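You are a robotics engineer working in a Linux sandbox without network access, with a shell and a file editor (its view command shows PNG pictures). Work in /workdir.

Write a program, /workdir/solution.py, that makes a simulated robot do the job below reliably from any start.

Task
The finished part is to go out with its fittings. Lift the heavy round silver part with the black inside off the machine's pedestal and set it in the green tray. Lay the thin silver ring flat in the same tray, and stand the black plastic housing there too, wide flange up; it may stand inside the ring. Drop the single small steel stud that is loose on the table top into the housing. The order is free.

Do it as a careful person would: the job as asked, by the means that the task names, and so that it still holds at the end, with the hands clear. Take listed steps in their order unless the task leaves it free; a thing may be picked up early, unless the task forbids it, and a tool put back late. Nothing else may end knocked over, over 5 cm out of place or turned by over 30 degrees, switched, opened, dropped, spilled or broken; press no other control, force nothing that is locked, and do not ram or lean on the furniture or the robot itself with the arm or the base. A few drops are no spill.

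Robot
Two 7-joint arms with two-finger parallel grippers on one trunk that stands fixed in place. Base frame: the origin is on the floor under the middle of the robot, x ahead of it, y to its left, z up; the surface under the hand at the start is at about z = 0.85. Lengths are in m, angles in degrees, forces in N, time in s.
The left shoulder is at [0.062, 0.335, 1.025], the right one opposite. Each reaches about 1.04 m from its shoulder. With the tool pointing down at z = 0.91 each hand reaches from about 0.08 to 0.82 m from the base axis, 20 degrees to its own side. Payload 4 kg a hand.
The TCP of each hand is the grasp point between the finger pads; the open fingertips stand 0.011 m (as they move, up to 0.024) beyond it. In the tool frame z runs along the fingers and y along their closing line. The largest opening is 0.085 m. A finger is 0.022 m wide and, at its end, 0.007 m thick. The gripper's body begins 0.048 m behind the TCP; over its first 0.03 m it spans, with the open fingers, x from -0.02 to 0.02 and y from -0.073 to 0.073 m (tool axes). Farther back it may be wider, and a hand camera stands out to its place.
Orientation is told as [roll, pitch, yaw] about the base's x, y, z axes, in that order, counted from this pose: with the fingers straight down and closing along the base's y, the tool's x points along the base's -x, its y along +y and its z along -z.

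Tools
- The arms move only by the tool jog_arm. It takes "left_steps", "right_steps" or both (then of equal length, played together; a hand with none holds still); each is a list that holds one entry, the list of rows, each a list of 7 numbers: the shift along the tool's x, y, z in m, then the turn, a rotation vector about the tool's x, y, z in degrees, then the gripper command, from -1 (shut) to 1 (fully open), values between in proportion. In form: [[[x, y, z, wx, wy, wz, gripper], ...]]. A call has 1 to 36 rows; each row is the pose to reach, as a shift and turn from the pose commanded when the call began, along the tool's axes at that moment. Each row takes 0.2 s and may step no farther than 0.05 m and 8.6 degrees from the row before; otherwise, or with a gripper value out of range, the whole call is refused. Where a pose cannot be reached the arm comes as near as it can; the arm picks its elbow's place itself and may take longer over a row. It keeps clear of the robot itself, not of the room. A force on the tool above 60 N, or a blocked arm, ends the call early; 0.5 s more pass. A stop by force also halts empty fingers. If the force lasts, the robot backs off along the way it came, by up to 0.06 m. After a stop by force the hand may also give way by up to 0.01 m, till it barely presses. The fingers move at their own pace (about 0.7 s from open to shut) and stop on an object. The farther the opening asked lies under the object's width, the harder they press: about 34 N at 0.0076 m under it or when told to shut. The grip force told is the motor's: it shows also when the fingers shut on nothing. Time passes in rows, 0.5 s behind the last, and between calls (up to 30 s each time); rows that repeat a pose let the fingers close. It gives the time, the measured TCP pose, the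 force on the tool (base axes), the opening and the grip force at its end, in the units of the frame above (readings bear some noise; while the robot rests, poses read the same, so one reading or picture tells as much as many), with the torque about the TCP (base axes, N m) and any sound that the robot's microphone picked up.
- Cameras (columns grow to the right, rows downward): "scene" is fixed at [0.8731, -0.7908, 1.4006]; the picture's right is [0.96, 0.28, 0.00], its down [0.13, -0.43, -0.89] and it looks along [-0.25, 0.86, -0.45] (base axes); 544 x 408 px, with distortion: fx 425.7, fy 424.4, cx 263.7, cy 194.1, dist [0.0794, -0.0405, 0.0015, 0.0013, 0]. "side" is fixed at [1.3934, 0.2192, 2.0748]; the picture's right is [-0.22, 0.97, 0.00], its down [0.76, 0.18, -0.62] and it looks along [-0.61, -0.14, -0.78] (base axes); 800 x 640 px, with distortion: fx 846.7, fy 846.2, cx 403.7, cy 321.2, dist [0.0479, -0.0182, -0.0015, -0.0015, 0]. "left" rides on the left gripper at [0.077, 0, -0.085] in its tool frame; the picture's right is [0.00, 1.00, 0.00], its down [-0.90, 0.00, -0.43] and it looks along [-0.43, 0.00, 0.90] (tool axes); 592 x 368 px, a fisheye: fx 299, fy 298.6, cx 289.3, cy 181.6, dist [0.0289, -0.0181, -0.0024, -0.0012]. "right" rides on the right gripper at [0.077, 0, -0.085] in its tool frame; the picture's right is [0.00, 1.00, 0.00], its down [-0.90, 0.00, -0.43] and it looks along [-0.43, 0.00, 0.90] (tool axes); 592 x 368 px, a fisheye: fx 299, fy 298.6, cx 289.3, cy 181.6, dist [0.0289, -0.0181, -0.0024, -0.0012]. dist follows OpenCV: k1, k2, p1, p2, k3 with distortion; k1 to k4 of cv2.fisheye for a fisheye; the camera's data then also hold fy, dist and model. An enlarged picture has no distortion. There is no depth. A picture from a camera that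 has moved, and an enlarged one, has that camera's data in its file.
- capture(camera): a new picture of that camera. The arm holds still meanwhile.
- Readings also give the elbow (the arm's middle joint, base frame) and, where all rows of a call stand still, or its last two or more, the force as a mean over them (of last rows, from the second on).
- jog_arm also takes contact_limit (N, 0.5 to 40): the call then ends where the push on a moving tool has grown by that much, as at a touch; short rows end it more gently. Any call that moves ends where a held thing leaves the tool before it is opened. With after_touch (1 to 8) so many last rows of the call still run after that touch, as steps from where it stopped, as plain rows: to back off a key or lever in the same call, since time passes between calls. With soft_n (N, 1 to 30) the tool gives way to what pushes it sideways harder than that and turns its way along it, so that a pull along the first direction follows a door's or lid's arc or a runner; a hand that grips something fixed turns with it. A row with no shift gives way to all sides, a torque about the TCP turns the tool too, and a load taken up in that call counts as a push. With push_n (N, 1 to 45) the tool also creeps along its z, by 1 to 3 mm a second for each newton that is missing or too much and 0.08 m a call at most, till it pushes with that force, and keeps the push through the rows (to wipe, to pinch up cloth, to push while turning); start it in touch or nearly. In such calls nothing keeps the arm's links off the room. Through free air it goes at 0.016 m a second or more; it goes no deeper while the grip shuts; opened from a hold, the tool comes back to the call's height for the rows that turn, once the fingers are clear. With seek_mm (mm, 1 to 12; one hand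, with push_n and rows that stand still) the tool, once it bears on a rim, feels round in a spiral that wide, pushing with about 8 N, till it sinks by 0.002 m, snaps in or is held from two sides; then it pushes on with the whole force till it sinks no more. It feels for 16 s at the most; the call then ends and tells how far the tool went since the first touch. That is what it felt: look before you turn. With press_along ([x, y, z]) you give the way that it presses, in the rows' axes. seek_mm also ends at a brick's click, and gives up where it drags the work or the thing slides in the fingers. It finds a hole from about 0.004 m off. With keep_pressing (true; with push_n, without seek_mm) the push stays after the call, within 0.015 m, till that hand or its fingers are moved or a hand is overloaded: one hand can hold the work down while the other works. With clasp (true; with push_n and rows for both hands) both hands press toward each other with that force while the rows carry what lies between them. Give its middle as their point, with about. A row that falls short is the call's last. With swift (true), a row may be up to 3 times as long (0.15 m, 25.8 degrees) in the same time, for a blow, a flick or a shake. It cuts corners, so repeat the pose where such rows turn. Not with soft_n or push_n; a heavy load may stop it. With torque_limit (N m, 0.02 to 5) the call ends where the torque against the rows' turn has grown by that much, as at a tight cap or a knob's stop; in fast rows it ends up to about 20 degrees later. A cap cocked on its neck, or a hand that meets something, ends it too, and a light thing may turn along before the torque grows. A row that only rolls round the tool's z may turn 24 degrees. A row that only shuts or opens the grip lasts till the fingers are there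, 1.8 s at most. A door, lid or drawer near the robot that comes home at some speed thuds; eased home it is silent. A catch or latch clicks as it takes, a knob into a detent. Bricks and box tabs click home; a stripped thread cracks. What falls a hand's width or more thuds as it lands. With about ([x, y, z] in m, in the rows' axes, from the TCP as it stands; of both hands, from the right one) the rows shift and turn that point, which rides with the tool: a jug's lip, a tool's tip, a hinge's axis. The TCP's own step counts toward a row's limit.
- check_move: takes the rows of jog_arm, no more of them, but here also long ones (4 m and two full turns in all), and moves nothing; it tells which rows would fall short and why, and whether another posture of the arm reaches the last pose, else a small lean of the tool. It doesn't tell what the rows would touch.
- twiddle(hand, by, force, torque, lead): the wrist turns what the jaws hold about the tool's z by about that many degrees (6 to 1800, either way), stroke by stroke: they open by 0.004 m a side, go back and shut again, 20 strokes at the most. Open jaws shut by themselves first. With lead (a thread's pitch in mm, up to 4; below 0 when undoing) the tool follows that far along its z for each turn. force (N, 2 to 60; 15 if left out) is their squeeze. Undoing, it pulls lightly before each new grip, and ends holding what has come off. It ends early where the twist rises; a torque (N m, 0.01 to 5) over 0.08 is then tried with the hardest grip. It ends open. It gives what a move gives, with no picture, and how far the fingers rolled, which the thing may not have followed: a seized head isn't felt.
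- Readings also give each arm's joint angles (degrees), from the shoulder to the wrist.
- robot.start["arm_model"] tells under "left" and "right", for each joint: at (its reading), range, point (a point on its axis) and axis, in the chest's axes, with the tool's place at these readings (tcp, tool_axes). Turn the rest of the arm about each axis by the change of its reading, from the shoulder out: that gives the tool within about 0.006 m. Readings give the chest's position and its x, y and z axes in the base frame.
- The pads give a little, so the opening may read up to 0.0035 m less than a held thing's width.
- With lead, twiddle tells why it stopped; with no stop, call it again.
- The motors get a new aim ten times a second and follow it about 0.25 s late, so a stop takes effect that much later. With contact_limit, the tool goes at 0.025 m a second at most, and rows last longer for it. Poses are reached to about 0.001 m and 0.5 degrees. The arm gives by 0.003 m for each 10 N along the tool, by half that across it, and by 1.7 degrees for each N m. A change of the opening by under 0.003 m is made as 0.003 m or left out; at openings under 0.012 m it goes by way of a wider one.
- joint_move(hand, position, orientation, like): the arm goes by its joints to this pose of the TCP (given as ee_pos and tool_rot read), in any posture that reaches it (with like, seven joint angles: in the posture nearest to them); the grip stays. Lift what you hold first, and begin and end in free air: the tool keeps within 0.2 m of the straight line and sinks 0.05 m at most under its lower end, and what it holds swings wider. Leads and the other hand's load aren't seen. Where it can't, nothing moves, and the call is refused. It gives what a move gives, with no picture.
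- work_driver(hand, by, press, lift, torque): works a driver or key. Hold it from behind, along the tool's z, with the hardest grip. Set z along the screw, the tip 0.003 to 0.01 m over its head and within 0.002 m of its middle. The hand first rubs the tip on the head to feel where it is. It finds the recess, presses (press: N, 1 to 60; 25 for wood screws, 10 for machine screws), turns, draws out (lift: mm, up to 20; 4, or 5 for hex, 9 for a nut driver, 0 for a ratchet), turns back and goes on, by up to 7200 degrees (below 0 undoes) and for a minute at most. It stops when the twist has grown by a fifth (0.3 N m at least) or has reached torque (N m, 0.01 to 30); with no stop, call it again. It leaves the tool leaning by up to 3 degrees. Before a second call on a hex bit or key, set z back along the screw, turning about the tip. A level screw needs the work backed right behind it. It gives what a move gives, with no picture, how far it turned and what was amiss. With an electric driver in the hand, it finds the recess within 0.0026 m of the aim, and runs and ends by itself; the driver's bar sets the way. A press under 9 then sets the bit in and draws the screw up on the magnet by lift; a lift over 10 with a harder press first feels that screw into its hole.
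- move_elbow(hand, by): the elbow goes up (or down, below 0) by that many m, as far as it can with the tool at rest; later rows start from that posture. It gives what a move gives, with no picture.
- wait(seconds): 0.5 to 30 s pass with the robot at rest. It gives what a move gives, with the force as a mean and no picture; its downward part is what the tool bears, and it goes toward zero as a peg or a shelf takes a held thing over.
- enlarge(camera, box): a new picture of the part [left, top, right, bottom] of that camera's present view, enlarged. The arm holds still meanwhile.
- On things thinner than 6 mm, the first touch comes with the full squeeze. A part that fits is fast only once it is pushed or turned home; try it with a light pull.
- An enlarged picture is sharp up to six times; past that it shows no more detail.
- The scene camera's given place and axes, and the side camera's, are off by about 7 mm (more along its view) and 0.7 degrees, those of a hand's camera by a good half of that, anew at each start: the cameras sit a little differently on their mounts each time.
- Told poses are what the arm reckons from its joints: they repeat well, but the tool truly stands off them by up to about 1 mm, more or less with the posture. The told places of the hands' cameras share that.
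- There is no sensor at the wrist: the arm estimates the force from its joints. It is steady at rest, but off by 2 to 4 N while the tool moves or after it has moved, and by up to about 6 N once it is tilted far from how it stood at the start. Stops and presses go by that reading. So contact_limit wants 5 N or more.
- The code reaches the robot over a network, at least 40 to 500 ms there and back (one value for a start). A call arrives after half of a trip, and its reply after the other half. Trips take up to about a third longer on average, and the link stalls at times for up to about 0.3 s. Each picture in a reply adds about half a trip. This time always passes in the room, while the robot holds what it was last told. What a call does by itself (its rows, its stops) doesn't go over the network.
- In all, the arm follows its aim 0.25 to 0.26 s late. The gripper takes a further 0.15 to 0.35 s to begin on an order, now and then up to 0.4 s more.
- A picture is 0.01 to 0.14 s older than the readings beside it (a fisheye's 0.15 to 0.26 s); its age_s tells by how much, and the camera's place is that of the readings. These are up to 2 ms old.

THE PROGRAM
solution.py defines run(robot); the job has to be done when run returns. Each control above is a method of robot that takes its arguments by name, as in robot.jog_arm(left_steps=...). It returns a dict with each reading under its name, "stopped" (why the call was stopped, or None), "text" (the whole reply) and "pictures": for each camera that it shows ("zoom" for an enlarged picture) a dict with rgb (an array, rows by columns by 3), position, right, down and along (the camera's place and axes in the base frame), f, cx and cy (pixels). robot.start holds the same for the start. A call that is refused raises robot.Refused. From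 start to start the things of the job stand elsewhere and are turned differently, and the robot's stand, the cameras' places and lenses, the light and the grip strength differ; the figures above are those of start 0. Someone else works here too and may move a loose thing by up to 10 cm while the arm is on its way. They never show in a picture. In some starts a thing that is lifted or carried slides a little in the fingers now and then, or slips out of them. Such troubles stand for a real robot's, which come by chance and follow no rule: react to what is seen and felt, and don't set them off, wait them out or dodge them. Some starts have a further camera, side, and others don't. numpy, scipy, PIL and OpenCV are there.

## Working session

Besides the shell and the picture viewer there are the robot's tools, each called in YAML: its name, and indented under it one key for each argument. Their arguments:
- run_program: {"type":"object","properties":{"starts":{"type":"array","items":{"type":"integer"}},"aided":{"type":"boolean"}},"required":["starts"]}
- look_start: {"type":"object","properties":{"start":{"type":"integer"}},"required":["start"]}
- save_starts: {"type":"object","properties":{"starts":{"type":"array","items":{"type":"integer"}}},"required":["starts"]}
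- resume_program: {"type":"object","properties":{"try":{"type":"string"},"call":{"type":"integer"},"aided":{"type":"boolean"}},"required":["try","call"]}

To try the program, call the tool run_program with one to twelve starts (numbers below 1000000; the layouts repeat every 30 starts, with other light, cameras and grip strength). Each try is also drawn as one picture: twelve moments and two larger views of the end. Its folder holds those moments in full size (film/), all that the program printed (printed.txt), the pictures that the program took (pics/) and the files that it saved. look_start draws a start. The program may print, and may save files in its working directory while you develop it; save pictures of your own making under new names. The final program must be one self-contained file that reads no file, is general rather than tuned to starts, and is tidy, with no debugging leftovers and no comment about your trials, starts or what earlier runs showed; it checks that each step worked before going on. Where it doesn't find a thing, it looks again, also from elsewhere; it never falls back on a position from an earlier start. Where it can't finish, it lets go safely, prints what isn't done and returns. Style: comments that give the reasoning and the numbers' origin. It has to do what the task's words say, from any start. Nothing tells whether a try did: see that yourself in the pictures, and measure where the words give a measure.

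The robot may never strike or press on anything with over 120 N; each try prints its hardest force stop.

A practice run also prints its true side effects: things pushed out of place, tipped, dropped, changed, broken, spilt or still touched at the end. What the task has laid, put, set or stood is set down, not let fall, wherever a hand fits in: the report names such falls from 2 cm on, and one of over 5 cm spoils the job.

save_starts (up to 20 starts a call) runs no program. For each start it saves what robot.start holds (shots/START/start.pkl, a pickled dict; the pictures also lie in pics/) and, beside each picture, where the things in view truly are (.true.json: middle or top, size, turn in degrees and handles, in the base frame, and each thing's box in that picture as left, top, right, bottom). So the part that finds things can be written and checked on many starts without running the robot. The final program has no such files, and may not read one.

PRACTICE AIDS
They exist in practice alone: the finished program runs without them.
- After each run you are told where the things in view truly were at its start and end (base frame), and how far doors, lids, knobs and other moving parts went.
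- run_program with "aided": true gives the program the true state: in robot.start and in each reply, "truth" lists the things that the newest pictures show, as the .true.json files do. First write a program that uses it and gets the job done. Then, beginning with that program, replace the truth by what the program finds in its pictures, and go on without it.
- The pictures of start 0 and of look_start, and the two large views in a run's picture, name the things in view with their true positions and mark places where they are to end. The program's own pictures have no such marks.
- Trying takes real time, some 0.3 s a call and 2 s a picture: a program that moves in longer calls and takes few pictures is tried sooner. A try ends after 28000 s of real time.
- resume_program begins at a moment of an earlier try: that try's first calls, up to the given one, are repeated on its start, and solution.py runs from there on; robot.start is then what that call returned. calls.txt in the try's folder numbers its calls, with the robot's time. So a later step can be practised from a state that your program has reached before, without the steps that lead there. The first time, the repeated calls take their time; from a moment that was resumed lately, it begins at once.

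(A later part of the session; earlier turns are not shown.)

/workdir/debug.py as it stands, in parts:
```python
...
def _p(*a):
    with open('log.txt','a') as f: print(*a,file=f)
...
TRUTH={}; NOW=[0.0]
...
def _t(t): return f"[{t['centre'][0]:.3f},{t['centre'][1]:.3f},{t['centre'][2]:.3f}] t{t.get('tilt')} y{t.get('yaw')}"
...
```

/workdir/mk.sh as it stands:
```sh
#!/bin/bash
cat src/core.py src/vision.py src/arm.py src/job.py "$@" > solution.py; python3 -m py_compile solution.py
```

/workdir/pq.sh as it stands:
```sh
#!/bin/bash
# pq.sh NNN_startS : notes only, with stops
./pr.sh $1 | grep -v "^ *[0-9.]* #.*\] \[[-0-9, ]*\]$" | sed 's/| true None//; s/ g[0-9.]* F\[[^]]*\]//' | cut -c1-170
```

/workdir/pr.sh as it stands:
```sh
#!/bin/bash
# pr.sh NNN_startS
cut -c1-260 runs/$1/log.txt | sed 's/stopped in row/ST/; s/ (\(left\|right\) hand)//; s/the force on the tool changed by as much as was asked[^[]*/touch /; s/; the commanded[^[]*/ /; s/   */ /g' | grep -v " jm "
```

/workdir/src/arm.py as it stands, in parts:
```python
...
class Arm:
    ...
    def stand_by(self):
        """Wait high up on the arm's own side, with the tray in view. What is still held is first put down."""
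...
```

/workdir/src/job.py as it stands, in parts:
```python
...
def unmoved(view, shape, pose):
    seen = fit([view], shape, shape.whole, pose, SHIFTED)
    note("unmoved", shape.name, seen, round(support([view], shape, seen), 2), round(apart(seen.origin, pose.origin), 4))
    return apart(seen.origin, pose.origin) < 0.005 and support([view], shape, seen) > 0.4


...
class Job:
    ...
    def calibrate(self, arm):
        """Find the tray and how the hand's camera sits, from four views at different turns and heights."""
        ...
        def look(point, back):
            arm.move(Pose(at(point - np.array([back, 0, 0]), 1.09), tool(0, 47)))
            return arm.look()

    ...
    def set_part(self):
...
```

```bash
cd /workdir && sed -i 's/return apart(seen.origin, pose.origin) < 0.005 and/return apart(seen.origin, pose.origin) < 0.007 and/' src/job.py && cat > g11.py <<'E'
import re,glob
for f in sorted(glob.glob('runs/0[34]*/log.txt')):
    if f[5:8] in('041','043','044','045','047','048'): continue
    phase=None; prev=None; t0=0; picks={}
    out=[]
    for l in open(f):
        m=re.match(r'\s*([\d.]+) (measured|unmoved|stud|spot|sighting) ([a-z ]+):',l)
        if m: phase=m[3]; t0=None
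        m=re.match(r'\s*([\d.]+)\s+#\d+ ([lr]) \[([^\]]*)\] \[([^\]]*)\] w([\d.]+)',l)
        if m:
            if t0 is None and float(m[5])>0.003: t0=float(m[1]); picks[phase]=picks.get(phase,0)+1
            if 'left the tool' in l and t0 and prev!=t0: out.append(f"{phase} +{float(m[1])-t0:.0f}s [{' '.join('%.2f'%float(x) for x in m[3].split())}]"); prev=t0
    if out: print(f[5:17],out)
E
python3 g11.py
```

```text
033_start60/ ['housing +2s [0.43 0.03 0.96]', 'round part +16s [0.88 -0.16 1.04]']
033_start61/ ['housing +1s [0.37 0.35 0.96]', 'round part +29s [0.62 -0.16 1.06]']
033_start62/ ['round part +35s [0.59 -0.10 0.95]', 'round part +2s [0.42 -0.05 0.94]']
033_start67/ ['round part +31s [0.52 -0.14 0.95]']
033_start73/ ['round part +16s [0.87 -0.16 1.03]', 'round part +17s [0.81 -0.16 1.06]']
036_start14/ ['ring +4s [0.38 -0.26 0.92]', 'round part +16s [0.90 -0.09 1.04]', 'round part +15s [0.89 -0.11 1.04]', 'round part +17s [0.88 -0.12 1.03]', 'round part +33s [0.59 -0.12 0.94]']
036_start15/ ['ring +2s [0.57 -0.13 0.92]', 'ring +2s [0.56 -0.13 0.92]', 'round part +14s [0.90 -0.09 1.03]']
036_start18/ ['round part +14s [0.93 -0.11 1.04]', 'round part +15s [0.92 -0.11 1.04]']
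036_start21/ ['housing +1s [0.35 0.37 0.98]', 'round part +12s [0.90 -0.14 1.03]', 'round part +12s [0.90 -0.14 1.03]', 'round part +12s [0.90 -0.15 1.03]', 'round part +13s [0.90 -0.15 1.03]', 'round part +16s [0.87 -0.16 1.03]', 'round part +20s [0.68 -0.18 1.05]']
036_start22/ ['round part +14s [0.90 -0.14 1.03]', 'round part +16s [0.88 -0.15 1.03]']
036_start23/ ['round part +14s [0.90 -0.14 1.03]']
036_start24/ ['round part +14s [0.90 -0.14 1.04]', 'round part +21s [0.81 -0.16 1.07]', 'round part +20s [0.66 -0.17 1.06]']
036_start27/ ['round part +12s [0.90 -0.09 1.03]', 'round part +14s [0.88 -0.11 1.04]']
036_start29/ ['round part +16s [0.90 -0.15 1.04]', 'round part +16s [0.88 -0.16 1.04]']
042_start21/ ['ring +1s [0.57 -0.21 0.92]', 'ring +3s [0.48 -0.23 0.92]', 'round part +41s [0.27 0.25 0.96]', 'round part +2s [0.35 0.25 0.92]']
042_start23/ ['ring +2s [0.56 -0.22 0.92]', 'ring +2s [0.56 -0.23 0.92]']
042_start91/ ['ring +4s [0.43 -0.16 0.92]']
042_start96/ ['round part +47s [0.41 -0.04 0.93]']
042_start97/ ['round part +19s [0.86 -0.16 1.05]', 'round part +34s [0.56 -0.17 0.94]', 'round part +2s [0.59 -0.17 0.92]']
042_start99/ ['housing +1s [0.45 0.19 0.95]', 'housing +4s [0.40 0.05 1.02]']
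046_start14/ ['ring +3s [0.51 -0.28 0.92]']
046_start21/ ['ring +4s [0.60 -0.26 0.92]']
```

```bash
cd /workdir && cp -r src src_v6 && cat > x15.py <<'E'

def _run(robot):
    job=Job(robot); arm=job.right
    job.calibrate(job.right)
    rng=np.random.default_rng(int(robot.start['left_ee_pos'][0]*1e4))
    state={'x':rng.uniform(0.64,0.84)}
    play=arm.play
    def patched(poses,touch=None):
        if state['x'] and arm.opening==0 and arm.width>0.05 and poses[-1].origin[0]<state['x']:
            n=next(i for i,p in enumerate(poses) if p.origin[0]<state['x']); state['x']=None
            play(poses[:n+1],touch); _p('=== drop at',arm.hand.origin)
            arm.opening=0.07; play([arm.aim]*3); arm.opening=0; play([arm.aim]*3)
            arm.look(); _p('=== lies',_t(TRUTH['round part']))
            return False
        return play(poses,touch)
    arm.play=patched
    try: job.set_part()
    except Trouble as t: print(t); _p('TROUBLE',t)
    arm.stand_by()
E
./mk.sh debug.py x15.py
```

```text
(no output)
```

run_program:
  starts: [30,31,32,33,35,36,37,38,39,40]
  aided: true

```text
start 30: the program ran to its end; ended at 209 s after 117 calls; force stops 0; side effects: none; picture: runs/049_start30/film.png
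truly, at the start (base frame, m): round part middle [0.93, -0.135, 0.992], turned -90.0 degrees; outfeed tray top [0.415, 0.0, 0.854], turned -90.0 degrees; bezel ring middle [0.635, -0.253, 0.865], turned 176.0 degrees; plastic housing middle [0.488, 0.345, 0.9], turned -15.0 degrees; spare stud middle [0.395, -0.335, 0.86], turned -17.0 degrees; outfeed tray middle [0.415, 0.0, 0.862], turned -90.0 degrees
truly, at the end (base frame, m): round part middle [0.412, -0.088, 0.884], turned -56.0 degrees; outfeed tray top [0.415, 0.0, 0.854], turned -90.0 degrees; bezel ring middle [0.633, -0.252, 0.865], turned 178.0 degrees; plastic housing middle [0.488, 0.345, 0.9], turned -15.0 degrees; spare stud middle [0.395, -0.335, 0.86], turned -17.0 degrees
truly, parts that move: third chain link turns from -4 (shut) to 46 (open) degrees: 44.4 at the start, 44.4 to 45.5 on the way, 45.4 at the end; fourth chain link turns from -4 (shut) to 46 (open) degrees: 45.6 at the start, 45.6 to 45.6 on the way, 45.6 at the end; second chain link turns from -4 (shut) to 46 (open) degrees: -1.7 at the start, -4 to -1.7 on the way, -4 at the end; fifth chain link turns from -4 (shut) to 46 (open) degrees: 45.6 at the start, 45.6 to 45.6 on the way, 45.6 at the end; first chain link turns from -4 (shut) to 46 (open) degrees: 1.5 at the start, 1.5 to 2.7 on the way, 2.7 at the end; sixth chain link turns from -4 (shut) to 46 (open) degrees: 44.5 at the start, 44.5 to 44.7 on the way, 44.7 at the end; seventh chain link turns from -4 (shut) to 46 (open) degrees: -0 at the start, -0 to -0 on the way, -0 at the end; eighth chain link turns from -4 (shut) to 46 (open) degrees: 0 at the start, 0 to 0 on the way, 0 at the end

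start 31: the program ran to its end; ended at 189 s after 118 calls; force stops 0; side effects: none; picture: runs/049_start31/film.png
truly, at the start (base frame, m): round part middle [0.93, -0.135, 0.992], turned -90.0 degrees; outfeed tray top [0.412, 0.0, 0.854], turned -90.0 degrees; bezel ring middle [0.642, -0.12, 0.865], turned -90.0 degrees; plastic housing middle [0.422, 0.326, 0.9], turned -167.0 degrees; spare stud middle [0.317, -0.261, 0.86], turned -112.0 degrees; outfeed tray middle [0.412, 0.0, 0.862], turned -90.0 degrees
truly, at the end (base frame, m): round part middle [0.411, -0.088, 0.884], turned -63.0 degrees; outfeed tray top [0.412, 0.0, 0.854], turned -90.0 degrees; bezel ring middle [0.638, -0.127, 0.865], turned -91.0 degrees; plastic housing middle [0.422, 0.326, 0.9], turned -167.0 degrees; spare stud middle [0.317, -0.261, 0.86], turned -112.0 degrees
truly, parts that move: third chain link turns from -4 (shut) to 46 (open) degrees: 44.4 at the start, 44.4 to 45.5 on the way, 45.5 at the end; fourth chain link turns from -4 (shut) to 46 (open) degrees: 45.6 at the start, 45.6 to 45.6 on the way, 45.6 at the end; second chain link turns from -4 (shut) to 46 (open) degrees: -1.7 at the start, -4 to -1.7 on the way, -4 at the end; fifth chain link turns from -4 (shut) to 46 (open) degrees: 45.6 at the start, 45.6 to 45.6 on the way, 45.6 at the end; first chain link turns from -4 (shut) to 46 (open) degrees: 1.5 at the start, 1.5 to 2.7 on the way, 2.7 at the end; sixth chain link turns from -4 (shut) to 46 (open) degrees: 44.5 at the start, 44.5 to 44.8 on the way, 44.6 at the end; seventh chain link turns from -4 (shut) to 46 (open) degrees: -0 at the start, -0 to -0 on the way, -0 at the end; eighth chain link turns from -4 (shut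) to 46 (open) degrees: 0 at the start, 0 to 0 on the way, 0 at the end

start 32: the program ran to its end; ended at 266 s after 135 calls; force stops 0; side effects: none; picture: runs/049_start32/film.png
truly, at the start (base frame, m): round part middle [0.93, -0.085, 0.992], turned -90.0 degrees; outfeed tray top [0.421, 0.05, 0.854], turned -90.0 degrees; bezel ring middle [0.645, -0.162, 0.865], turned -83.0 degrees; plastic housing middle [0.307, 0.354, 0.9], turned 88.0 degrees; spare stud middle [0.294, -0.398, 0.86], turned -142.0 degrees; outfeed tray middle [0.421, 0.05, 0.862], turned -90.0 degrees
truly, at the end (base frame, m): round part middle [0.419, -0.037, 0.884], turned -70.0 degrees; outfeed tray top [0.421, 0.05, 0.854], turned -90.0 degrees; bezel ring middle [0.645, -0.161, 0.865], turned -83.0 degrees; plastic housing middle [0.307, 0.354, 0.9], turned 88.0 degrees; spare stud middle [0.294, -0.398, 0.86], turned -142.0 degrees
truly, parts that move: third chain link turns from -4 (shut) to 46 (open) degrees: 44.4 at the start, 44.4 to 45.6 on the way, 45.6 at the end; fourth chain link turns from -4 (shut) to 46 (open) degrees: 45.6 at the start, 45.6 to 45.6 on the way, 45.6 at the end; second chain link turns from -4 (shut) to 46 (open) degrees: -1.7 at the start, -4 to -1.7 on the way, -4 at the end; fifth chain link turns from -4 (shut) to 46 (open) degrees: 45.6 at the start, 45.6 to 45.6 on the way, 45.6 at the end; first chain link turns from -4 (shut) to 46 (open) degrees: 1.5 at the start, 1.5 to 2.7 on the way, 2.7 at the end; sixth chain link turns from -4 (shut) to 46 (open) degrees: 44.5 at the start, 44.5 to 44.6 on the way, 44.6 at the end; seventh chain link turns from -4 (shut) to 46 (open) degrees: -0 at the start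, -0 to -0 on the way, -0 at the end; eighth chain link turns from -4 (shut) to 46 (open) degrees: 0 at the start, 0 to 0 on the way, 0 at the end

start 33: the program ran to its end; ended at 235 s after 136 calls; force stops 0; side effects: none; picture: runs/049_start33/film.png
truly, at the start (base frame, m): round part middle [0.93, -0.184, 0.992], turned -90.0 degrees; outfeed tray top [0.419, -0.05, 0.854], turned -90.0 degrees; bezel ring middle [0.642, -0.152, 0.865], turned 92.0 degrees; plastic housing middle [0.374, 0.299, 0.9], turned -13.0 degrees; spare stud middle [0.312, -0.412, 0.86], turned 13.0 degrees; outfeed tray middle [0.419, -0.05, 0.862], turned -90.0 degrees
truly, at the end (base frame, m): round part middle [0.417, -0.138, 0.884], turned -55.0 degrees; outfeed tray top [0.419, -0.05, 0.854], turned -90.0 degrees; bezel ring middle [0.64, -0.153, 0.865], turned 91.0 degrees; plastic housing middle [0.374, 0.299, 0.9], turned -13.0 degrees; spare stud middle [0.312, -0.412, 0.86], turned 13.0 degrees
truly, parts that move: third chain link turns from -4 (shut) to 46 (open) degrees: 44.4 at the start, 44.4 to 45.5 on the way, 45.5 at the end; fourth chain link turns from -4 (shut) to 46 (open) degrees: 45.6 at the start, 45.6 to 45.6 on the way, 45.6 at the end; second chain link turns from -4 (shut) to 46 (open) degrees: -1.7 at the start, -4 to -1.7 on the way, -4 at the end; fifth chain link turns from -4 (shut) to 46 (open) degrees: 45.6 at the start, 45.6 to 45.6 on the way, 45.6 at the end; first chain link turns from -4 (shut) to 46 (open) degrees: 1.5 at the start, 1.5 to 2.7 on the way, 2.7 at the end; sixth chain link turns from -4 (shut) to 46 (open) degrees: 44.5 at the start, 44.5 to 44.7 on the way, 44.6 at the end; seventh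 chain link turns from -4 (shut) to 46 (open) degrees: -0 at the start, -0 to -0 on the way, -0 at the end; eighth chain link turns from -4 (shut) to 46 (open) degrees: 0 at the start, 0 to 0 on the way, 0 at the end

start 35: the program ran to its end; ended at 184 s after 120 calls; force stops 0; side effects: none; picture: runs/049_start35/film.png
truly, at the start (base frame, m): round part middle [0.93, -0.135, 0.992], turned -90.0 degrees; outfeed tray top [0.399, 0.0, 0.854], turned -90.0 degrees; bezel ring middle [0.628, -0.25, 0.865], turned 175.0 degrees; plastic housing middle [0.368, 0.355, 0.9], turned -86.0 degrees; spare stud middle [0.276, -0.227, 0.86], turned -45.0 degrees; outfeed tray middle [0.399, 0.0, 0.862], turned -90.0 degrees
truly, at the end (base frame, m): round part middle [0.396, -0.092, 0.884], turned 25.0 degrees; outfeed tray top [0.399, 0.0, 0.854], turned -90.0 degrees; bezel ring middle [0.628, -0.25, 0.865], turned 175.0 degrees; plastic housing middle [0.368, 0.355, 0.9], turned -86.0 degrees; spare stud middle [0.276, -0.227, 0.86], turned -45.0 degrees
truly, parts that move: third chain link turns from -4 (shut) to 46 (open) degrees: 44.4 at the start, 44.4 to 45.6 on the way, 45.6 at the end; fourth chain link turns from -4 (shut) to 46 (open) degrees: 45.6 at the start, 45.6 to 45.6 on the way, 45.6 at the end; second chain link turns from -4 (shut) to 46 (open) degrees: -1.7 at the start, -4 to -1.7 on the way, -4 at the end; fifth chain link turns from -4 (shut) to 46 (open) degrees: 45.6 at the start, 45.6 to 45.6 on the way, 45.6 at the end; first chain link turns from -4 (shut) to 46 (open) degrees: 1.5 at the start, 1.5 to 2.7 on the way, 2.7 at the end; sixth chain link turns from -4 (shut) to 46 (open) degrees: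 44.5 at the start, 44.5 to 44.5 on the way, 44.5 at the end; seventh chain link turns from -4 (shut) to 46 (open) degrees: -0 at the start, -0 to -0 on the way, -0 at the end; eighth chain link turns from -4 (shut) to 46 (open) degrees: 0 at the start, 0 to 0 on the way, 0 at the end

start 36: the program ran to its end; ended at 284 s after 145 calls; force stops 0; side effects: none; picture: runs/049_start36/film.png
truly, at the start (base frame, m): round part middle [0.93, -0.085, 0.992], turned -90.0 degrees; outfeed tray top [0.408, 0.05, 0.854], turned -90.0 degrees; bezel ring middle [0.638, -0.07, 0.865], turned -90.0 degrees; plastic housing middle [0.432, 0.37, 0.9], turned 178.0 degrees; spare stud middle [0.433, -0.328, 0.86], turned 56.0 degrees; outfeed tray middle [0.408, 0.05, 0.862], turned -90.0 degrees
truly, at the end (base frame, m): round part middle [0.407, -0.038, 0.884], turned -104.0 degrees; outfeed tray top [0.408, 0.05, 0.854], turned -90.0 degrees; bezel ring middle [0.593, -0.058, 0.865], turned -102.0 degrees; plastic housing middle [0.432, 0.37, 0.9], turned 178.0 degrees; spare stud middle [0.433, -0.328, 0.86], turned 56.0 degrees; outfeed tray middle [0.408, 0.05, 0.862], turned -90.0 degrees
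truly, parts that move: third chain link turns from -4 (shut) to 46 (open) degrees: 44.4 at the start, 44.4 to 45.6 on the way, 45.6 at the end; fourth chain link turns from -4 (shut) to 46 (open) degrees: 45.6 at the start, 45.6 to 45.6 on the way, 45.6 at the end; second chain link turns from -4 (shut) to 46 (open) degrees: -1.7 at the start, -4 to -1.7 on the way, -4 at the end; fifth chain link turns from -4 (shut) to 46 (open) degrees: 45.6 at the start, 45.6 to 45.6 on the way, 45.6 at the end; first chain link turns from -4 (shut) to 46 (open) degrees: 1.5 at the start, 1.5 to 2.7 on the way, 2.7 at the end; sixth chain link turns from -4 (shut) to 46 (open) degrees: 44.5 at the start, 44.5 to 44.6 on the way, 44.5 at the end; seventh chain link turns from -4 (shut) to 46 (open) degrees: -0 at the start, -0 to -0 on the way, -0 at the end; eighth chain link turns from -4 (shut) to 46 (open) degrees: 0 at the start, 0 to 0 on the way, 0 at the end

start 37: the program ran to its end; ended at 265 s after 122 calls; force stops 0; side effects: round part tipped; round part was dropped, not set down; round part was let fall 15 cm into its place; picture: runs/049_start37/film.png
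truly, at the start (base frame, m): round part middle [0.93, -0.135, 0.992], turned -90.0 degrees; outfeed tray top [0.309, 0.0, 0.854], turned -90.0 degrees; bezel ring middle [0.548, -0.103, 0.865], turned 6.0 degrees; plastic housing middle [0.346, 0.309, 0.9], turned -167.0 degrees; spare stud middle [0.397, -0.49, 0.86], turned 109.0 degrees; outfeed tray middle [0.309, 0.0, 0.862], turned -90.0 degrees
truly, at the end (base frame, m): round part middle [0.572, -0.169, 0.892], turned -102.0 degrees; outfeed tray top [0.309, 0.0, 0.854], turned -90.0 degrees; bezel ring middle [0.535, -0.106, 0.865], turned 4.0 degrees; plastic housing middle [0.346, 0.309, 0.9], turned -167.0 degrees; spare stud middle [0.397, -0.49, 0.86], turned 109.0 degrees
truly, parts that move: first chain link turns from -4 (shut) to 46 (open) degrees: 1.5 at the start, 1.5 to 2.7 on the way, 2.7 at the end; second chain link turns from -4 (shut) to 46 (open) degrees: -1.7 at the start, -4 to -1.7 on the way, -4 at the end; third chain link turns from -4 (shut) to 46 (open) degrees: 44.4 at the start, 44.4 to 45.5 on the way, 45.5 at the end; fourth chain link turns from -4 (shut) to 46 (open) degrees: 45.6 at the start, 45.6 to 45.6 on the way, 45.6 at the end; eighth chain link turns from -4 (shut) to 46 (open) degrees: 0 at the start, 0 to 0 on the way, 0 at the end; ninth chain link turns from -4 (shut) to 46 (open) degrees: 0 at the start, 0 to 0 on the way, -0 at the end; seventh chain link turns from -4 (shut) to 46 (open) degrees: -0 at the start, -0 to -0 on the way, -0 at the end; tenth chain link turns from -4 (shut) to 46 (open) degrees: 0 at the start, 0 to 0 on the way, 0 at the end
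the round part was not found

start 38: the program ran to its end; ended at 191 s after 124 calls; force stops 0; side effects: none; picture: runs/049_start38/film.png
truly, at the start (base frame, m): round part middle [0.93, -0.134, 0.992], turned -90.0 degrees; outfeed tray top [0.406, 0.0, 0.854], turned -90.0 degrees; bezel ring middle [0.636, -0.12, 0.865], turned -90.0 degrees; plastic housing middle [0.38, 0.316, 0.9], turned 10.0 degrees; spare stud middle [0.316, -0.383, 0.86], turned -43.0 degrees; outfeed tray middle [0.406, 0.0, 0.862], turned -90.0 degrees
truly, at the end (base frame, m): round part middle [0.404, -0.089, 0.884], turned 22.0 degrees; outfeed tray top [0.406, 0.0, 0.854], turned -90.0 degrees; bezel ring middle [0.636, -0.12, 0.865], turned -90.0 degrees; plastic housing middle [0.38, 0.316, 0.9], turned 10.0 degrees; spare stud middle [0.316, -0.383, 0.86], turned -43.0 degrees
truly, parts that move: third chain link turns from -4 (shut) to 46 (open) degrees: 44.4 at the start, 44.4 to 45.5 on the way, 45.4 at the end; fourth chain link turns from -4 (shut) to 46 (open) degrees: 45.6 at the start, 45.6 to 45.6 on the way, 45.6 at the end; second chain link turns from -4 (shut) to 46 (open) degrees: -1.7 at the start, -4 to -1.7 on the way, -4 at the end; fifth chain link turns from -4 (shut) to 46 (open) degrees: 45.6 at the start, 45.6 to 45.6 on the way, 45.6 at the end; first chain link turns from -4 (shut) to 46 (open) degrees: 1.5 at the start, 1.5 to 2.7 on the way, 2.7 at the end; sixth chain link turns from -4 (shut) to 46 (open) degrees: 44.5 at the start, 44.5 to 44.7 on the way, 44.7 at the end; seventh chain link turns from -4 (shut) to 46 (open) degrees: -0 at the start, -0 to -0 on the way, -0 at the end; eighth chain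 link turns from -4 (shut) to 46 (open) degrees: 0 at the start, 0 to 0 on the way, 0 at the end

start 39: the program ran to its end; ended at 299 s after 139 calls; force stops 0; side effects: none; picture: runs/049_start39/film.png
truly, at the start (base frame, m): round part middle [0.93, -0.185, 0.992], turned -90.0 degrees; outfeed tray top [0.429, -0.05, 0.854], turned -90.0 degrees; bezel ring middle [0.646, -0.256, 0.865], turned 93.0 degrees; plastic housing middle [0.428, 0.232, 0.9], turned 174.0 degrees; spare stud middle [0.309, -0.321, 0.86], turned 0.0 degrees; outfeed tray middle [0.429, -0.05, 0.862], turned -90.0 degrees
truly, at the end (base frame, m): round part middle [0.433, -0.13, 0.884], turned -99.0 degrees; outfeed tray top [0.429, -0.05, 0.854], turned -90.0 degrees; bezel ring middle [0.647, -0.256, 0.865], turned 93.0 degrees; plastic housing middle [0.428, 0.232, 0.9], turned 174.0 degrees; spare stud middle [0.309, -0.321, 0.86], turned 0.0 degrees
truly, parts that move: third chain link turns from -4 (shut) to 46 (open) degrees: 44.4 at the start, 44.4 to 45.5 on the way, 45.5 at the end; fourth chain link turns from -4 (shut) to 46 (open) degrees: 45.6 at the start, 45.6 to 45.6 on the way, 45.6 at the end; second chain link turns from -4 (shut) to 46 (open) degrees: -1.7 at the start, -4 to -1.7 on the way, -4 at the end; fifth chain link turns from -4 (shut) to 46 (open) degrees: 45.6 at the start, 45.6 to 45.6 on the way, 45.6 at the end; first chain link turns from -4 (shut) to 46 (open) degrees: 1.5 at the start, 1.5 to 2.7 on the way, 2.7 at the end; sixth chain link turns from -4 (shut) to 46 (open) degrees: 44.5 at the start, 44.5 to 44.7 on the way, 44.6 at the end; seventh chain link turns from -4 (shut) to 46 (open) degrees: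 -0 at the start, -0 to -0 on the way, -0 at the end; eighth chain link turns from -4 (shut) to 46 (open) degrees: 0 at the start, 0 to 0 on the way, 0 at the end

start 40: the program ran to its end; ended at 703 s after 387 calls; force stops 0; side effects: round part was dropped, not set down; round part was let fall 14 cm into its place; picture: runs/049_start40/film.png
truly, at the start (base frame, m): round part middle [0.98, -0.085, 0.992], turned -90.0 degrees; outfeed tray top [0.359, 0.05, 0.854], turned -90.0 degrees; bezel ring middle [0.627, -0.115, 0.865], turned -6.0 degrees; plastic housing middle [0.387, 0.376, 0.9], turned 178.0 degrees; spare stud middle [0.543, -0.351, 0.86], turned -24.0 degrees; outfeed tray middle [0.359, 0.05, 0.862], turned -90.0 degrees
truly, at the end (base frame, m): round part middle [0.727, -0.13, 0.897], turned -51.0 degrees; outfeed tray top [0.359, 0.05, 0.854], turned -90.0 degrees; bezel ring middle [0.625, -0.118, 0.865], turned -7.0 degrees; plastic housing middle [0.387, 0.376, 0.9], turned 178.0 degrees; spare stud middle [0.543, -0.351, 0.86], turned -24.0 degrees; outfeed tray middle [0.359, 0.05, 0.862], turned -90.0 degrees
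truly, parts that move: third chain link turns from -4 (shut) to 46 (open) degrees: 44.4 at the start, 44.3 to 45.4 on the way, 44.8 at the end; fourth chain link turns from -4 (shut) to 46 (open) degrees: 45.6 at the start, 45.6 to 45.6 on the way, 45.6 at the end; second chain link turns from -4 (shut) to 46 (open) degrees: -1.7 at the start, -4 to -1.7 on the way, -4 at the end; first chain link turns from -4 (shut) to 46 (open) degrees: 1.5 at the start, 1.5 to 2.7 on the way, 2.7 at the end; eleventh chain link turns from -4 (shut) to 46 (open) degrees: -0 at the start, -0 to 0.2 on the way, 0 at the end; twelfth chain link turns from -4 (shut) to 46 (open) degrees: -0 at the start, -0.4 to 0.2 on the way, 0.1 at the end; eighth chain link turns from -4 (shut) to 46 (open) degrees: 0 at the start, 0 to 0 on the way, 0 at the end; last chain link turns from -4 (shut) to 46 (open) degrees: -0 at the start, -0.3 to 0.2 on the way, -0.1 at the end
the round part is not in the tray
```

```bash
cd /workdir && for s in 30 31 32 33 35 36 37 38 39 40; do echo "$s $(grep '===' runs/049_start$s/log.txt | tr '\n' ' ')"; done; ./pq.sh 049_start37 | sed -n '/=== lies/,$p' | head -24;  ./pq.sh 049_start40 | sed -n '/=== lies/,$p' | head -22
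```

```text
30 === drop at [ 0.6382 -0.1604  1.0603] === lies [0.632,-0.144,0.893] t11 y-56.0 
31 === drop at [ 0.6857 -0.1568  1.0611] === lies [0.652,-0.143,0.896] t8 y-63.0 
32 === drop at [ 0.78   -0.1099  1.0677] === lies [0.679,-0.138,0.921] t40 y-66.0 
33 === drop at [ 0.7149 -0.2042  1.0679] === lies [0.662,-0.167,0.897] t8 y-55.0 
35 === drop at [ 0.8035 -0.1579  1.0558] === lies [0.811,-0.155,0.987] t10 y-72.0 
36 === drop at [ 0.75   -0.1111  1.0631] === lies [0.712,-0.124,0.931] t62 y-84.0 
37 === drop at [ 0.7503 -0.1573  1.0606] === lies [0.572,-0.169,0.892] t171 y-102.0 
38 === drop at [ 0.7774 -0.1573  1.0687] === lies [0.783,-0.152,0.979] t4 y-72.0 
39 === drop at [ 0.7779 -0.2049  1.0592] === lies [0.687,-0.242,0.923] t40 y-91.0 
40 === drop at [ 0.6899 -0.1123  1.065 ] === lies [0.708,-0.153,0.895] t11 y-53.0 
=== lies [0.572,-0.169,0.892] t171 y-102.0
 98.2 sighting round part: [ 0.9076 -0.1868 1.0204] t42.8 y-110.7 0.4259 | true [0.572,-0.169,0.892] t171 y-102.0
 106.3 sighting round part: [ 0.7509 -0.1815 0.9948] t16.2 y129.7 0.5047 | true [0.572,-0.169,0.892] t171 y-102.0
 114.1 measured round part: [ 0.758 -0.1915 0.9922] t15.5 y116.7 0.2917 | true [0.572,-0.169,0.892] t171 y-102.0
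 118.9 sighting round part: [ 0.9172 -0.2661 1.02 ] t64.8 y-72.3 0.5 | true [0.572,-0.169,0.892] t171 y-102.0
 140.6 sighting round part: [ 0.791 -0.021 0.8629] t15.5 y-92.5 0.4471 | true [0.572,-0.169,0.892] t171 y-102.0
 156.5 sighting round part: [ 0.722 -0.1331 0.8804] t26.0 y109.8 0.525 | true [0.572,-0.169,0.892] t171 y-102.0
 177.4 measured round part: [ 0.7349 -0.1311 0.8997] t25.5 y-74.0 0.2917 | true [0.572,-0.169,0.892] t171 y-102.0
 182.8 sighting round part: [ 0.7707 -0.341 0.7955] t33.6 y107.9 0.55 | true [0.572,-0.169,0.892] t171 y-102.0
 208.3 measured round part: [ 0.8093 -0.3217 0.8623] t11.1 y61.8 0.4 | true [0.572,-0.169,0.892] t171 y-102.0
 216.1 sighting round part: [ 0.7123 -0.1332 0.8935] t26.5 y113.9 0.4583 | true [0.572,-0.169,0.892] t171 y-102.0
 232.1 sighting round part: [0.2524 0.1455 0.8547] t42.0 y-70.4 0.3833 | true [0.572,-0.169,0.892] t171 y-102.0
 248.8 sighting round part: [ 0.4785 -0.0933 0.8985] t52.0 y51.4 0.4946 | true [0.572,-0.169,0.892] t171 y-102.0
TROUBLE the round part was not found
=== lies [0.708,-0.153,0.895] t11 y-53.0
 119.5 sighting round part: [ 0.7028 -0.1486 0.8711] t13.9 y170.6 0.8167 | true [0.708,-0.153,0.895] t11 y-53.0
 130.7 measured round part: [ 0.7037 -0.1503 0.8675] t12.4 y-9.7 0.7917 | true [0.708,-0.153,0.895] t11 y-53.0
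 145.0 sighting round part: [ 0.7204 -0.1463 0.8677] t13.5 y53.4 0.875 | true [0.724,-0.150,0.894] t11 y-49.0
 156.0 measured round part: [ 0.72 -0.1471 0.8687] t12.2 y53.3 0.7417 | true [0.724,-0.150,0.894] t11 y-49.0
 174.0 sighting round part: [ 0.8096 -0.1514 1.0061] t19.7 y-42.2 0.4681 | true [0.724,-0.150,0.894] t11 y-49.0
 182.2 sighting round part: [ 0.6843 -0.1287 1.0638] t46.3 y159.1 0.5455 | true [0.724,-0.150,0.894] t11 y-49.0
 190.4 sighting round part: [ 0.8076 -0.1699 1.0558] t42.5 y137.7 0.6104 | true [0.724,-0.150,0.894] t11 y-49.0
 198.0 measured round part: [ 0.8345 -0.1595 0.9785] t11.9 y72.7 0.3151 | true [0.724,-0.150,0.894] t11 y-49.0
 208.2 sighting round part: [ 0.7196 -0.1469 0.8693] t13.2 y53.4 0.8917 | true [0.724,-0.150,0.894] t11 y-49.0
 219.3 measured round part: [ 0.7205 -0.1478 0.8667] t11.9 y-5.9 0.7667 | true [0.724,-0.150,0.894] t11 y-49.0
 236.9 sighting round part: [ 0.9455 -0.1818 1.009 ] t30.5 y8.2 0.4237 | true [0.726,-0.137,0.897] t13 y-48.0
 245.8 sighting round part: [ 0.7038 -0.1432 1.0104] t34.3 y96.7 0.5882 | true [0.726,-0.137,0.897] t13 y-48.0
 254.3 sighting round part: [ 0.8093 -0.1699 1.0601] t49.1 y-163.3 0.5915 | true [0.726,-0.137,0.897] t13 y-48.0
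 262.1 measured round part: [ 0.8372 -0.1637 0.9818] t11.9 y-100.8 0.354 | true [0.726,-0.137,0.897] t13 y-48.0
 271.9 sighting round part: [ 0.7194 -0.1375 0.8708] t14.6 y113.1 0.8583 | true [0.726,-0.137,0.897] t13 y-48.0
 286.6 measured round part: [ 0.7198 -0.1372 0.8693] t14.1 y-5.4 0.8333 | true [0.726,-0.137,0.897] t13 y-48.0
 308.4 sighting round part: [ 0.8977 -0.2143 1.0711] t76.3 y-53.5 0.4787 | true [0.726,-0.133,0.897] t13 y-49.0
 315.5 sighting round part: [ 0.7585 -0.104 1.0298] t60.9 y-40.0 0.5854 | true [0.726,-0.133,0.897] t13 y-49.0
 322.7 measured round part: [ 0.7484 -0.1272 0.9927] t27.5 y-87.9 0.4153 | true [0.726,-0.133,0.897] t13 y-49.0
 327.6 sighting round part: [ 0.8175 -0.179 1.0389] t37.5 y-147.6 0.6 | true [0.726,-0.133,0.897] t13 y-49.0
 335.4 measured round part: [ 0.8232 -0.1855 1.0332] t39.4 y-108.5 0.4068 | true [0.726,-0.133,0.897] t13 y-49.0
```

```bash
cd /workdir && ./pr.sh 049_start40 | sed -n '/=== lies/,$p' | grep -v sighting | head -12 | cut -c1-220; grep " jm " runs/049_start40/log.txt | head -8 | cut -c1-200; awk '$2>128 && $2<146' runs/049_start40/calls.txt | cut -c1-160
```

```text
=== lies [0.708,-0.153,0.895] t11 y-53.0
 109.2 #70 r [ 0.6891 -0.1123 1.0642] [0.5, 36.4, -163.7] w0.0 g33.3 F[1.0, 0.1, 2.7] [62, 57, 101, 83, -83, 76, 44]
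 111.0 #71 r [ 0.6893 -0.1125 1.1243] [0.6, 36.3, -163.7] w0.0 g33.4 F[1.2, 0.3, 1.0] [60, 53, 103, 74, -78, 81, 38]
 130.7 measured round part: [ 0.7037 -0.1503 0.8675] t12.4 y-9.7 0.7917 | true [0.708,-0.153,0.895] t11 y-53.0
 139.2 #89 r [ 0.7077 -0.1641 0.9485] [-11.7, -4.2, -160.0] w0.0744 g0.1 F[-1.8, 0.3, 0.3] ['right OOR: row 10 (row 10: joint 4 at its end (1 is at the shoulder); short by 0.008 m and 0.0 degrees)'] [9, 71, -1, 2, -11, 1
 156.0 measured round part: [ 0.72 -0.1471 0.8687] t12.2 y53.3 0.7417 | true [0.724,-0.150,0.894] t11 y-49.0
 164.8 #106 r [ 0.7077 -0.1608 0.949 ] [-11.7, -3.3, -156.1] w0.0744 g0.1 F[-0.6, 0.4, 0.1] ['right OOR: row 10 (row 10: joint 4 at its end (1 is at the shoulder); short by 0.023 m and 0.0 degrees)'] [10, 72, 0, 1, -11, 
 198.0 measured round part: [ 0.8345 -0.1595 0.9785] t11.9 y72.7 0.3151 | true [0.724,-0.150,0.894] t11 y-49.0
 219.3 measured round part: [ 0.7205 -0.1478 0.8667] t11.9 y-5.9 0.7667 | true [0.724,-0.150,0.894] t11 y-49.0
 228.8 #140 r [ 0.6819 -0.1645 0.9642] [-12.9, -6.8, -154.8] w0.0784 g11.1 F[-30.6, -4.1, 18.4] ['right OOR: row 10 (row 10: joint 4 at its end (1 is at the shoulder); short by 0.024 m and 0.0 degrees)'] [10, 70, -6, 4, 
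 262.1 measured round part: [ 0.8372 -0.1637 0.9818] t11.9 y-100.8 0.354 | true [0.726,-0.137,0.897] t13 y-48.0
 286.6 measured round part: [ 0.7198 -0.1372 0.8693] t14.1 y-5.4 0.8333 | true [0.726,-0.137,0.897] t13 y-48.0
  14.7 #2 jm l [0.33 0.36 1.17] [ -82.   44. -122.   87.   22.  102.  144.] -> [ 76. -28.  66.  90.   6.  97. 168.]  [ 0.4 -0.4  0.3]
  31.0 #16 jm l [0.33 0.36 1.17] [ 76. -28.  66.  90.   6.  97. 168.] -> [ 78. -29.  65.  90.   7.  97. 166.]  [-0.1 -0.3  0.1]
  36.2 #18 jm r [ 0.66 -0.11  1.1 ] [ 52.  23.  35.  84.   3.  39. -26.] -> [ 28.  21.  -1.  83.  27.  43. -43.]  [-0.3 -0.5  0.5]
  38.1 #19 jm r [ 0.66 -0.11  1.1 ] [ 28.  21.  -1.  83.  27.  43. -43.] -> [ 46.  22.  25.  84.  10.  40. -31.]  [0.1 0.3 0. ]
 118.4 #73 jm r [ 0.57 -0.11  1.16] [ 66.  49. 109.  65. -60. 101.  13.] -> [ 30.  21.   3.  63.   8.  79. -27.]  [ 0.5  0.5 -0.2]
 171.6 #108 jm r [ 0.66 -0.11  1.1 ] [ 36.  21.  10.  84.  20.  41. -38.] -> [ 46.  22.  25.  84.  10.  39. -31.]  [-0.3 -0.3 -0.4]
 278.7 #162 jm r [ 0.62 -0.15  1.07] [  3.  26. -32.  87.  42.  48.  36.] -> [21. 20. -4. 84. 18. 49. 57.]  [0.1 0.2 0.3]
 305.9 #177 jm r [ 0.66 -0.11  1.1 ] [ 23.  22.  -7.  83.  30.  43. -45.] -> [ 46.  22.  25.  84.  11.  39. -31.]  [-0.2 -0.2 -0.3]
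81 128.8 s jog_arm
82 129.6 s jog_arm
83 130.7 s wait
84 130.7 s capture
85 130.8 s enlarge
86 133.7 s wait
87 133.7 s capture
88 136.2 s jog_arm
89 139.2 s jog_arm
90 143.9 s jog_arm
91 145.0 s wait
92 145.1 s capture
```

View /workdir/runs/049_start40/film.png

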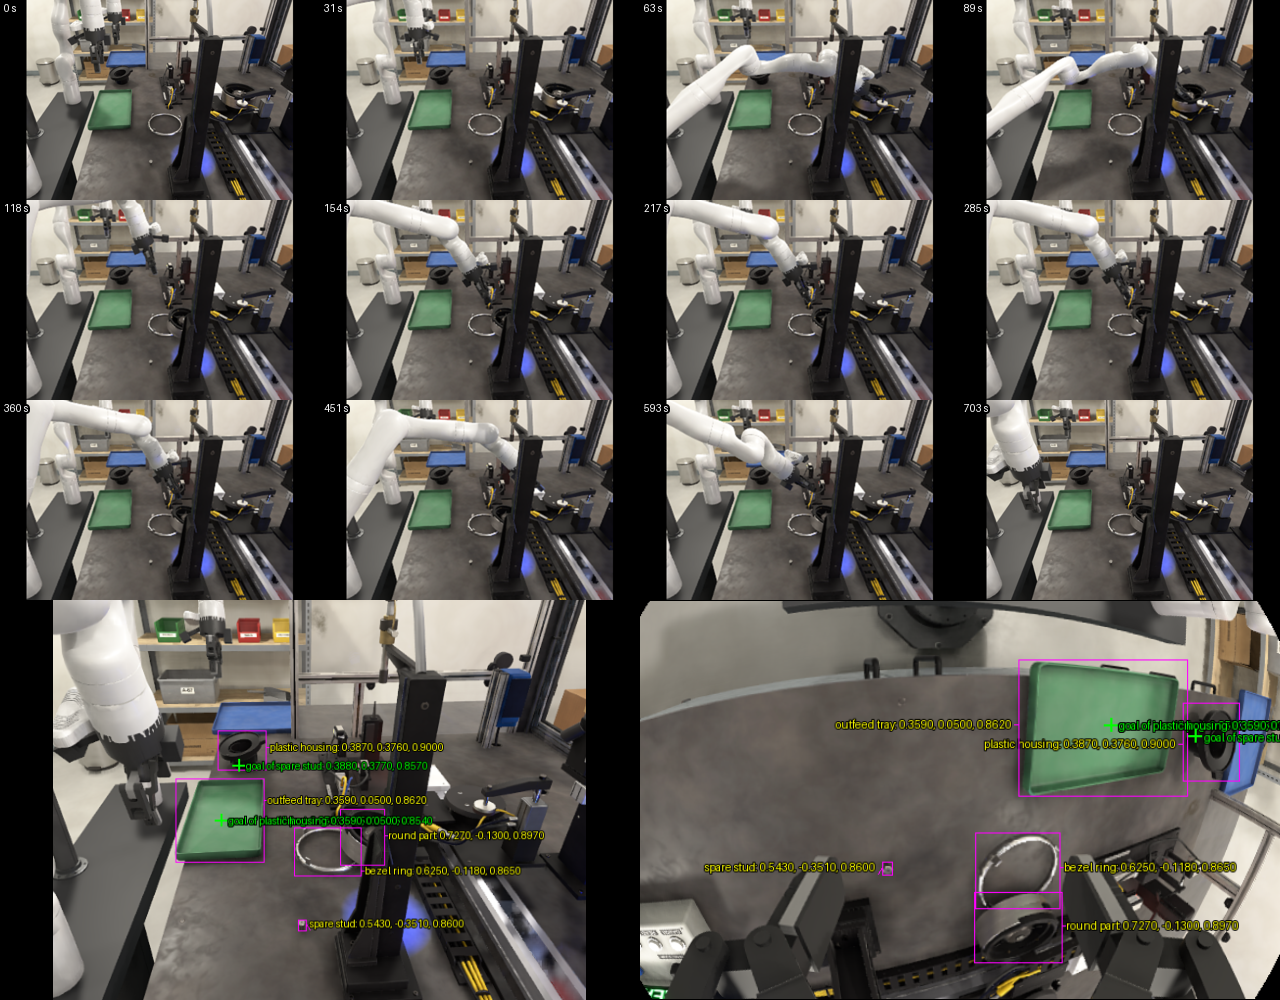

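```bash
cd /workdir && ls runs | grep -E "start(4|12|18|19|25|34)$"; for r in $(ls runs | grep -E "start(4|12|18|19|25|34)$"); do echo "-- $r: $(wc -l < runs/$r/calls.txt) calls"; head -c 600 runs/$r/printed.txt | tail -c 300; echo; done; grep -l -i "hose" *.py
```

```text
017_start4
018_start34
019_start4
020_start4
021_start4
022_start4
024_start4
036_start18
040_start18
-- 017_start4: 164 calls
8, -0.2858, 1.429]  
cal 16.8 [0.3706 0.0302 1.1109] [ 0.  0. -1.] [0.1, 14.8, 179.9] [ 0.4 -0.2 -1.4] 0.0851 [63.4, 15.7, 8.7, 77.9, 10.0, 78.3, -56.6] [0.116, -0.2299, 1.43]  
stud 21.8 [ 0.2997 -0.2936  0.9845] [-0.  0. -0.] [0.0, 0.1, -90.0] [ 0.6 -0.2 -1.1] 0.0851 [36.2, -5.9, 25.5, 123.9, 2.8,
-- 018_start34: 52 calls

-- 019_start4: 193 calls
0.862] t0 y-90.0
  53.2 calibrated green tray: [ 0.4071 -0.0008  0.85  ] t0.0 y90.6 [ 0.0015 -0.0002  0.006   0.315  -0.0481  1.0783] 1.0 | true [0.408,0.000,0.862] t0 y-90.0
  56.4 sighting ring: [ 0.6436 -0.0751  0.8534] t2.1 y76.2 [0.8  0.29 0.13] | true [0.647,-0.072,0.865] t0 y-7.0
  66.1 measu
-- 020_start4: 91 calls
, -0.087, 1.0202] [-0.6, 14.1, -178.7] 0.0 [0.1, 0.7, -1.9] [-0.05, 0.09, -0.04]
y3 True [0.5469, -0.0955, 1.0213] [-0.6, 14.1, -178.7] 0.0 [-0.4, 2.3, -1.8] [-0.2, 0.01, -0.1]
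y4 True [0.5467, -0.1036, 1.0207] [-0.6, 14.1, -178.7] 0.0 [1.6, 0.3, -1.4] [0.04, 0.32, -0.04]
y5 True [0.5463, -0.1114, 1
-- 021_start4: 56 calls
start [0.5721, -0.0941, 0.8767] [-11.6, 0.0, -73.7] 0.008 [-0.9, 1.0, -0.6] [0.22, 0.3, 0.06]
y0 False [0.5718, -0.0942, 0.8768] [-11.7, 0.3, -73.8] 0.008 [-1.6, -0.5, -0.5] [0.32, 0.42, 0.13]

-- 022_start4: 65 calls
0.33, 0.13]
y1 True [0.5715, -0.0956, 0.877] [-11.5, 0.3, -73.0] 0.008 [0.1, 8.9, -4.0] [0.25, 0.18, 0.24]
y2 True [0.5711, -0.0973, 0.8776] [-11.3, 0.5, -72.5] 0.008 [0.7, 12.0, -4.3] [0.3, 0.4, 0.35]
y3 True [0.5706, -0.0991, 0.8775] [-11.2, 0.8, -72.2] 0.0084 [1.2, 13.6, -4.1] [0.41, 0.51, 0.53]

-- 024_start4: 69 calls
 -0.0893, 0.888] [-11.9, -0.3, -74.1] 0.0084 [0.4, -2.6, -6.5] [0.06, 0.51, -0.23]
z2 True [0.568, -0.0891, 0.8931] [-11.9, -0.3, -74.0] 0.0084 [0.6, -1.1, -6.7] [-0.03, 0.56, -0.11]
z3 True [0.5685, -0.0885, 0.8977] [-11.9, -0.3, -73.8] 0.0087 [1.0, 0.9, -7.3] [-0.21, 0.7, -0.04]
z4 True [0.5681, -
-- 036_start18: 250 calls
Not done: the ring lies round hoses that go into the table, and cannot be taken without undoing them

-- 040_start18: 100 calls

solution.py
```

```bash
cd /workdir && for r in 020 021 022 024; do echo "-- $r"; cut -c1-130 runs/${r}_start4/printed.txt | grep -v calib | head -24; done; ls runs/022_start4/pics | tail; cat runs/040_start18/log.txt | cut -c1-150 | grep -v " jm " | tail -5
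```

```text
-- 020
start [0.547, -0.0636, 1.0207] [-0.5, 14.1, -178.8] 0.0851 [1.4, 0.5, 0.1] [-0.03, 0.24, 0.02]
y0 True [0.547, -0.0713, 1.0211] [-0.6, 14.1, -178.7] 0.0 [1.3, -0.1, -1.1] [0.1, 0.2, -0.01]
y1 True [0.547, -0.0793, 1.0207] [-0.6, 14.1, -178.7] 0.0 [-0.3, 0.9, -2.0] [-0.07, 0.05, -0.1]
y2 True [0.5472, -0.087, 1.0202] [-0.6, 14.1, -178.7] 0.0 [0.1, 0.7, -1.9] [-0.05, 0.09, -0.04]
y3 True [0.5469, -0.0955, 1.0213] [-0.6, 14.1, -178.7] 0.0 [-0.4, 2.3, -1.8] [-0.2, 0.01, -0.1]
y4 True [0.5467, -0.1036, 1.0207] [-0.6, 14.1, -178.7] 0.0 [1.6, 0.3, -1.4] [0.04, 0.32, -0.04]
y5 True [0.5463, -0.1114, 1.0209] [-0.6, 14.1, -178.7] 0.0 [-0.7, 0.8, -1.7] [-0.01, -0.03, 0.01]
y6 True [0.5471, -0.1192, 1.0207] [-0.6, 14.1, -178.7] 0.0 [0.4, 0.5, -1.6] [0.05, 0.11, 0.03]
y7 True [0.5462, -0.1275, 1.0205] [-0.6, 14.1, -178.7] 0.0 [0.7, 0.1, -0.8] [0.06, 0.23, 0.0]
y8 True [0.547, -0.135, 1.0205] [-0.6, 14.1, -178.7] 0.0 [0.2, 1.8, -1.6] [-0.05, 0.12, -0.16]
y9 True [0.5469, -0.1433, 1.0204] [-0.6, 14.1, -178.7] 0.0 [0.3, 1.2, -0.6] [0.06, 0.14, -0.14]
y10 True [0.5464, -0.1512, 1.0204] [-0.6, 14.1, -178.7] 0.0 [2.2, 1.0, -0.6] [0.11, 0.38, -0.04]
y11 True [0.5466, -0.1599, 1.0208] [-0.6, 14.1, -178.7] 0.0 [1.5, 0.7, -0.4] [0.06, 0.32, -0.24]
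-- 021
start [0.5721, -0.0941, 0.8767] [-11.6, 0.0, -73.7] 0.008 [-0.9, 1.0, -0.6] [0.22, 0.3, 0.06]
y0 False [0.5718, -0.0942, 0.8768] [-11.7, 0.3, -73.8] 0.008 [-1.6, -0.5, -0.5] [0.32, 0.42, 0.13]
-- 022
start [0.5721, -0.0941, 0.8767] [-11.6, 0.0, -73.7] 0.008 [-0.9, 1.0, -0.6] [0.22, 0.3, 0.06]
up [0.5723, -0.0942, 0.8767] [-11.7, 0.0, -73.7] 0.008 [-1.1, 1.1, -2.3] [0.3, 0.38, 0.03]
y0 True [0.5721, -0.0944, 0.8769] [-11.6, 0.0, -73.4] 0.008 [0.2, 4.8, -4.2] [0.25, 0.33, 0.13]
y1 True [0.5715, -0.0956, 0.877] [-11.5, 0.3, -73.0] 0.008 [0.1, 8.9, -4.0] [0.25, 0.18, 0.24]
y2 True [0.5711, -0.0973, 0.8776] [-11.3, 0.5, -72.5] 0.008 [0.7, 12.0, -4.3] [0.3, 0.4, 0.35]
y3 True [0.5706, -0.0991, 0.8775] [-11.2, 0.8, -72.2] 0.0084 [1.2, 13.6, -4.1] [0.41, 0.51, 0.53]
-- 024
start [0.5721, -0.0941, 0.8767] [-11.6, 0.0, -73.7] 0.008 [-0.9, 1.0, -0.6] [0.22, 0.3, 0.06]
up [0.569, -0.0893, 0.8786] [-11.7, -0.2, -74.1] 0.008 [0.0, -4.1, -5.4] [0.33, 0.42, -0.2]
z0 True [0.5685, -0.0893, 0.8829] [-12.0, -0.4, -74.0] 0.008 [0.4, -3.5, -6.7] [0.19, 0.67, -0.13]
z1 True [0.568, -0.0893, 0.888] [-11.9, -0.3, -74.1] 0.0084 [0.4, -2.6, -6.5] [0.06, 0.51, -0.23]
z2 True [0.568, -0.0891, 0.8931] [-11.9, -0.3, -74.0] 0.0084 [0.6, -1.1, -6.7] [-0.03, 0.56, -0.11]
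z3 True [0.5685, -0.0885, 0.8977] [-11.9, -0.3, -73.8] 0.0087 [1.0, 0.9, -7.3] [-0.21, 0.7, -0.04]
z4 True [0.5681, -0.0885, 0.9028] [-11.9, -0.3, -73.8] 0.0087 [0.2, 0.1, -6.2] [-0.16, 0.59, -0.01]
z5 False [0.5688, -0.0887, 0.91] [-11.2, -0.2, -74.0] 0.0 [1.2, -1.0, -0.7] [0.19, 0.23, -0.04]
079_right.json
079_right.png
080_scene.json
080_scene.png
081_zoom.json
081_zoom.png
 166.5   #79 r [0.4199 0.0026 0.9385] [-0.4, 39.5, -90.1] w0.062 g25.6 F[1.2, 0.6, -11.4]   [64, 37, 65, 114, -78, 76, 128]
 168.0   #80 r [0.4199 0.0027 0.9386] [-0.4, 39.5, -90.1] w0.062 g25.9 F[1.1, 0.5, -11.5]   [64, 37, 65, 114, -78, 76, 128]
 171.2   #81 r [0.4195 0.0028 0.9014] [0.0, 38.6, -89.8] w0.062 g25.8 F[1.9, 2.5, 0.2]   [62, 40, 61, 117, -82, 74, 133]
 187.7 sighting round part: [0.4221 0.0095 0.8609] t0.8 y59.4 0.8333 | true None
 199.4 measured round part: [0.4209 0.0092 0.8563] t0.6 y59.6 0.95 | true None
```

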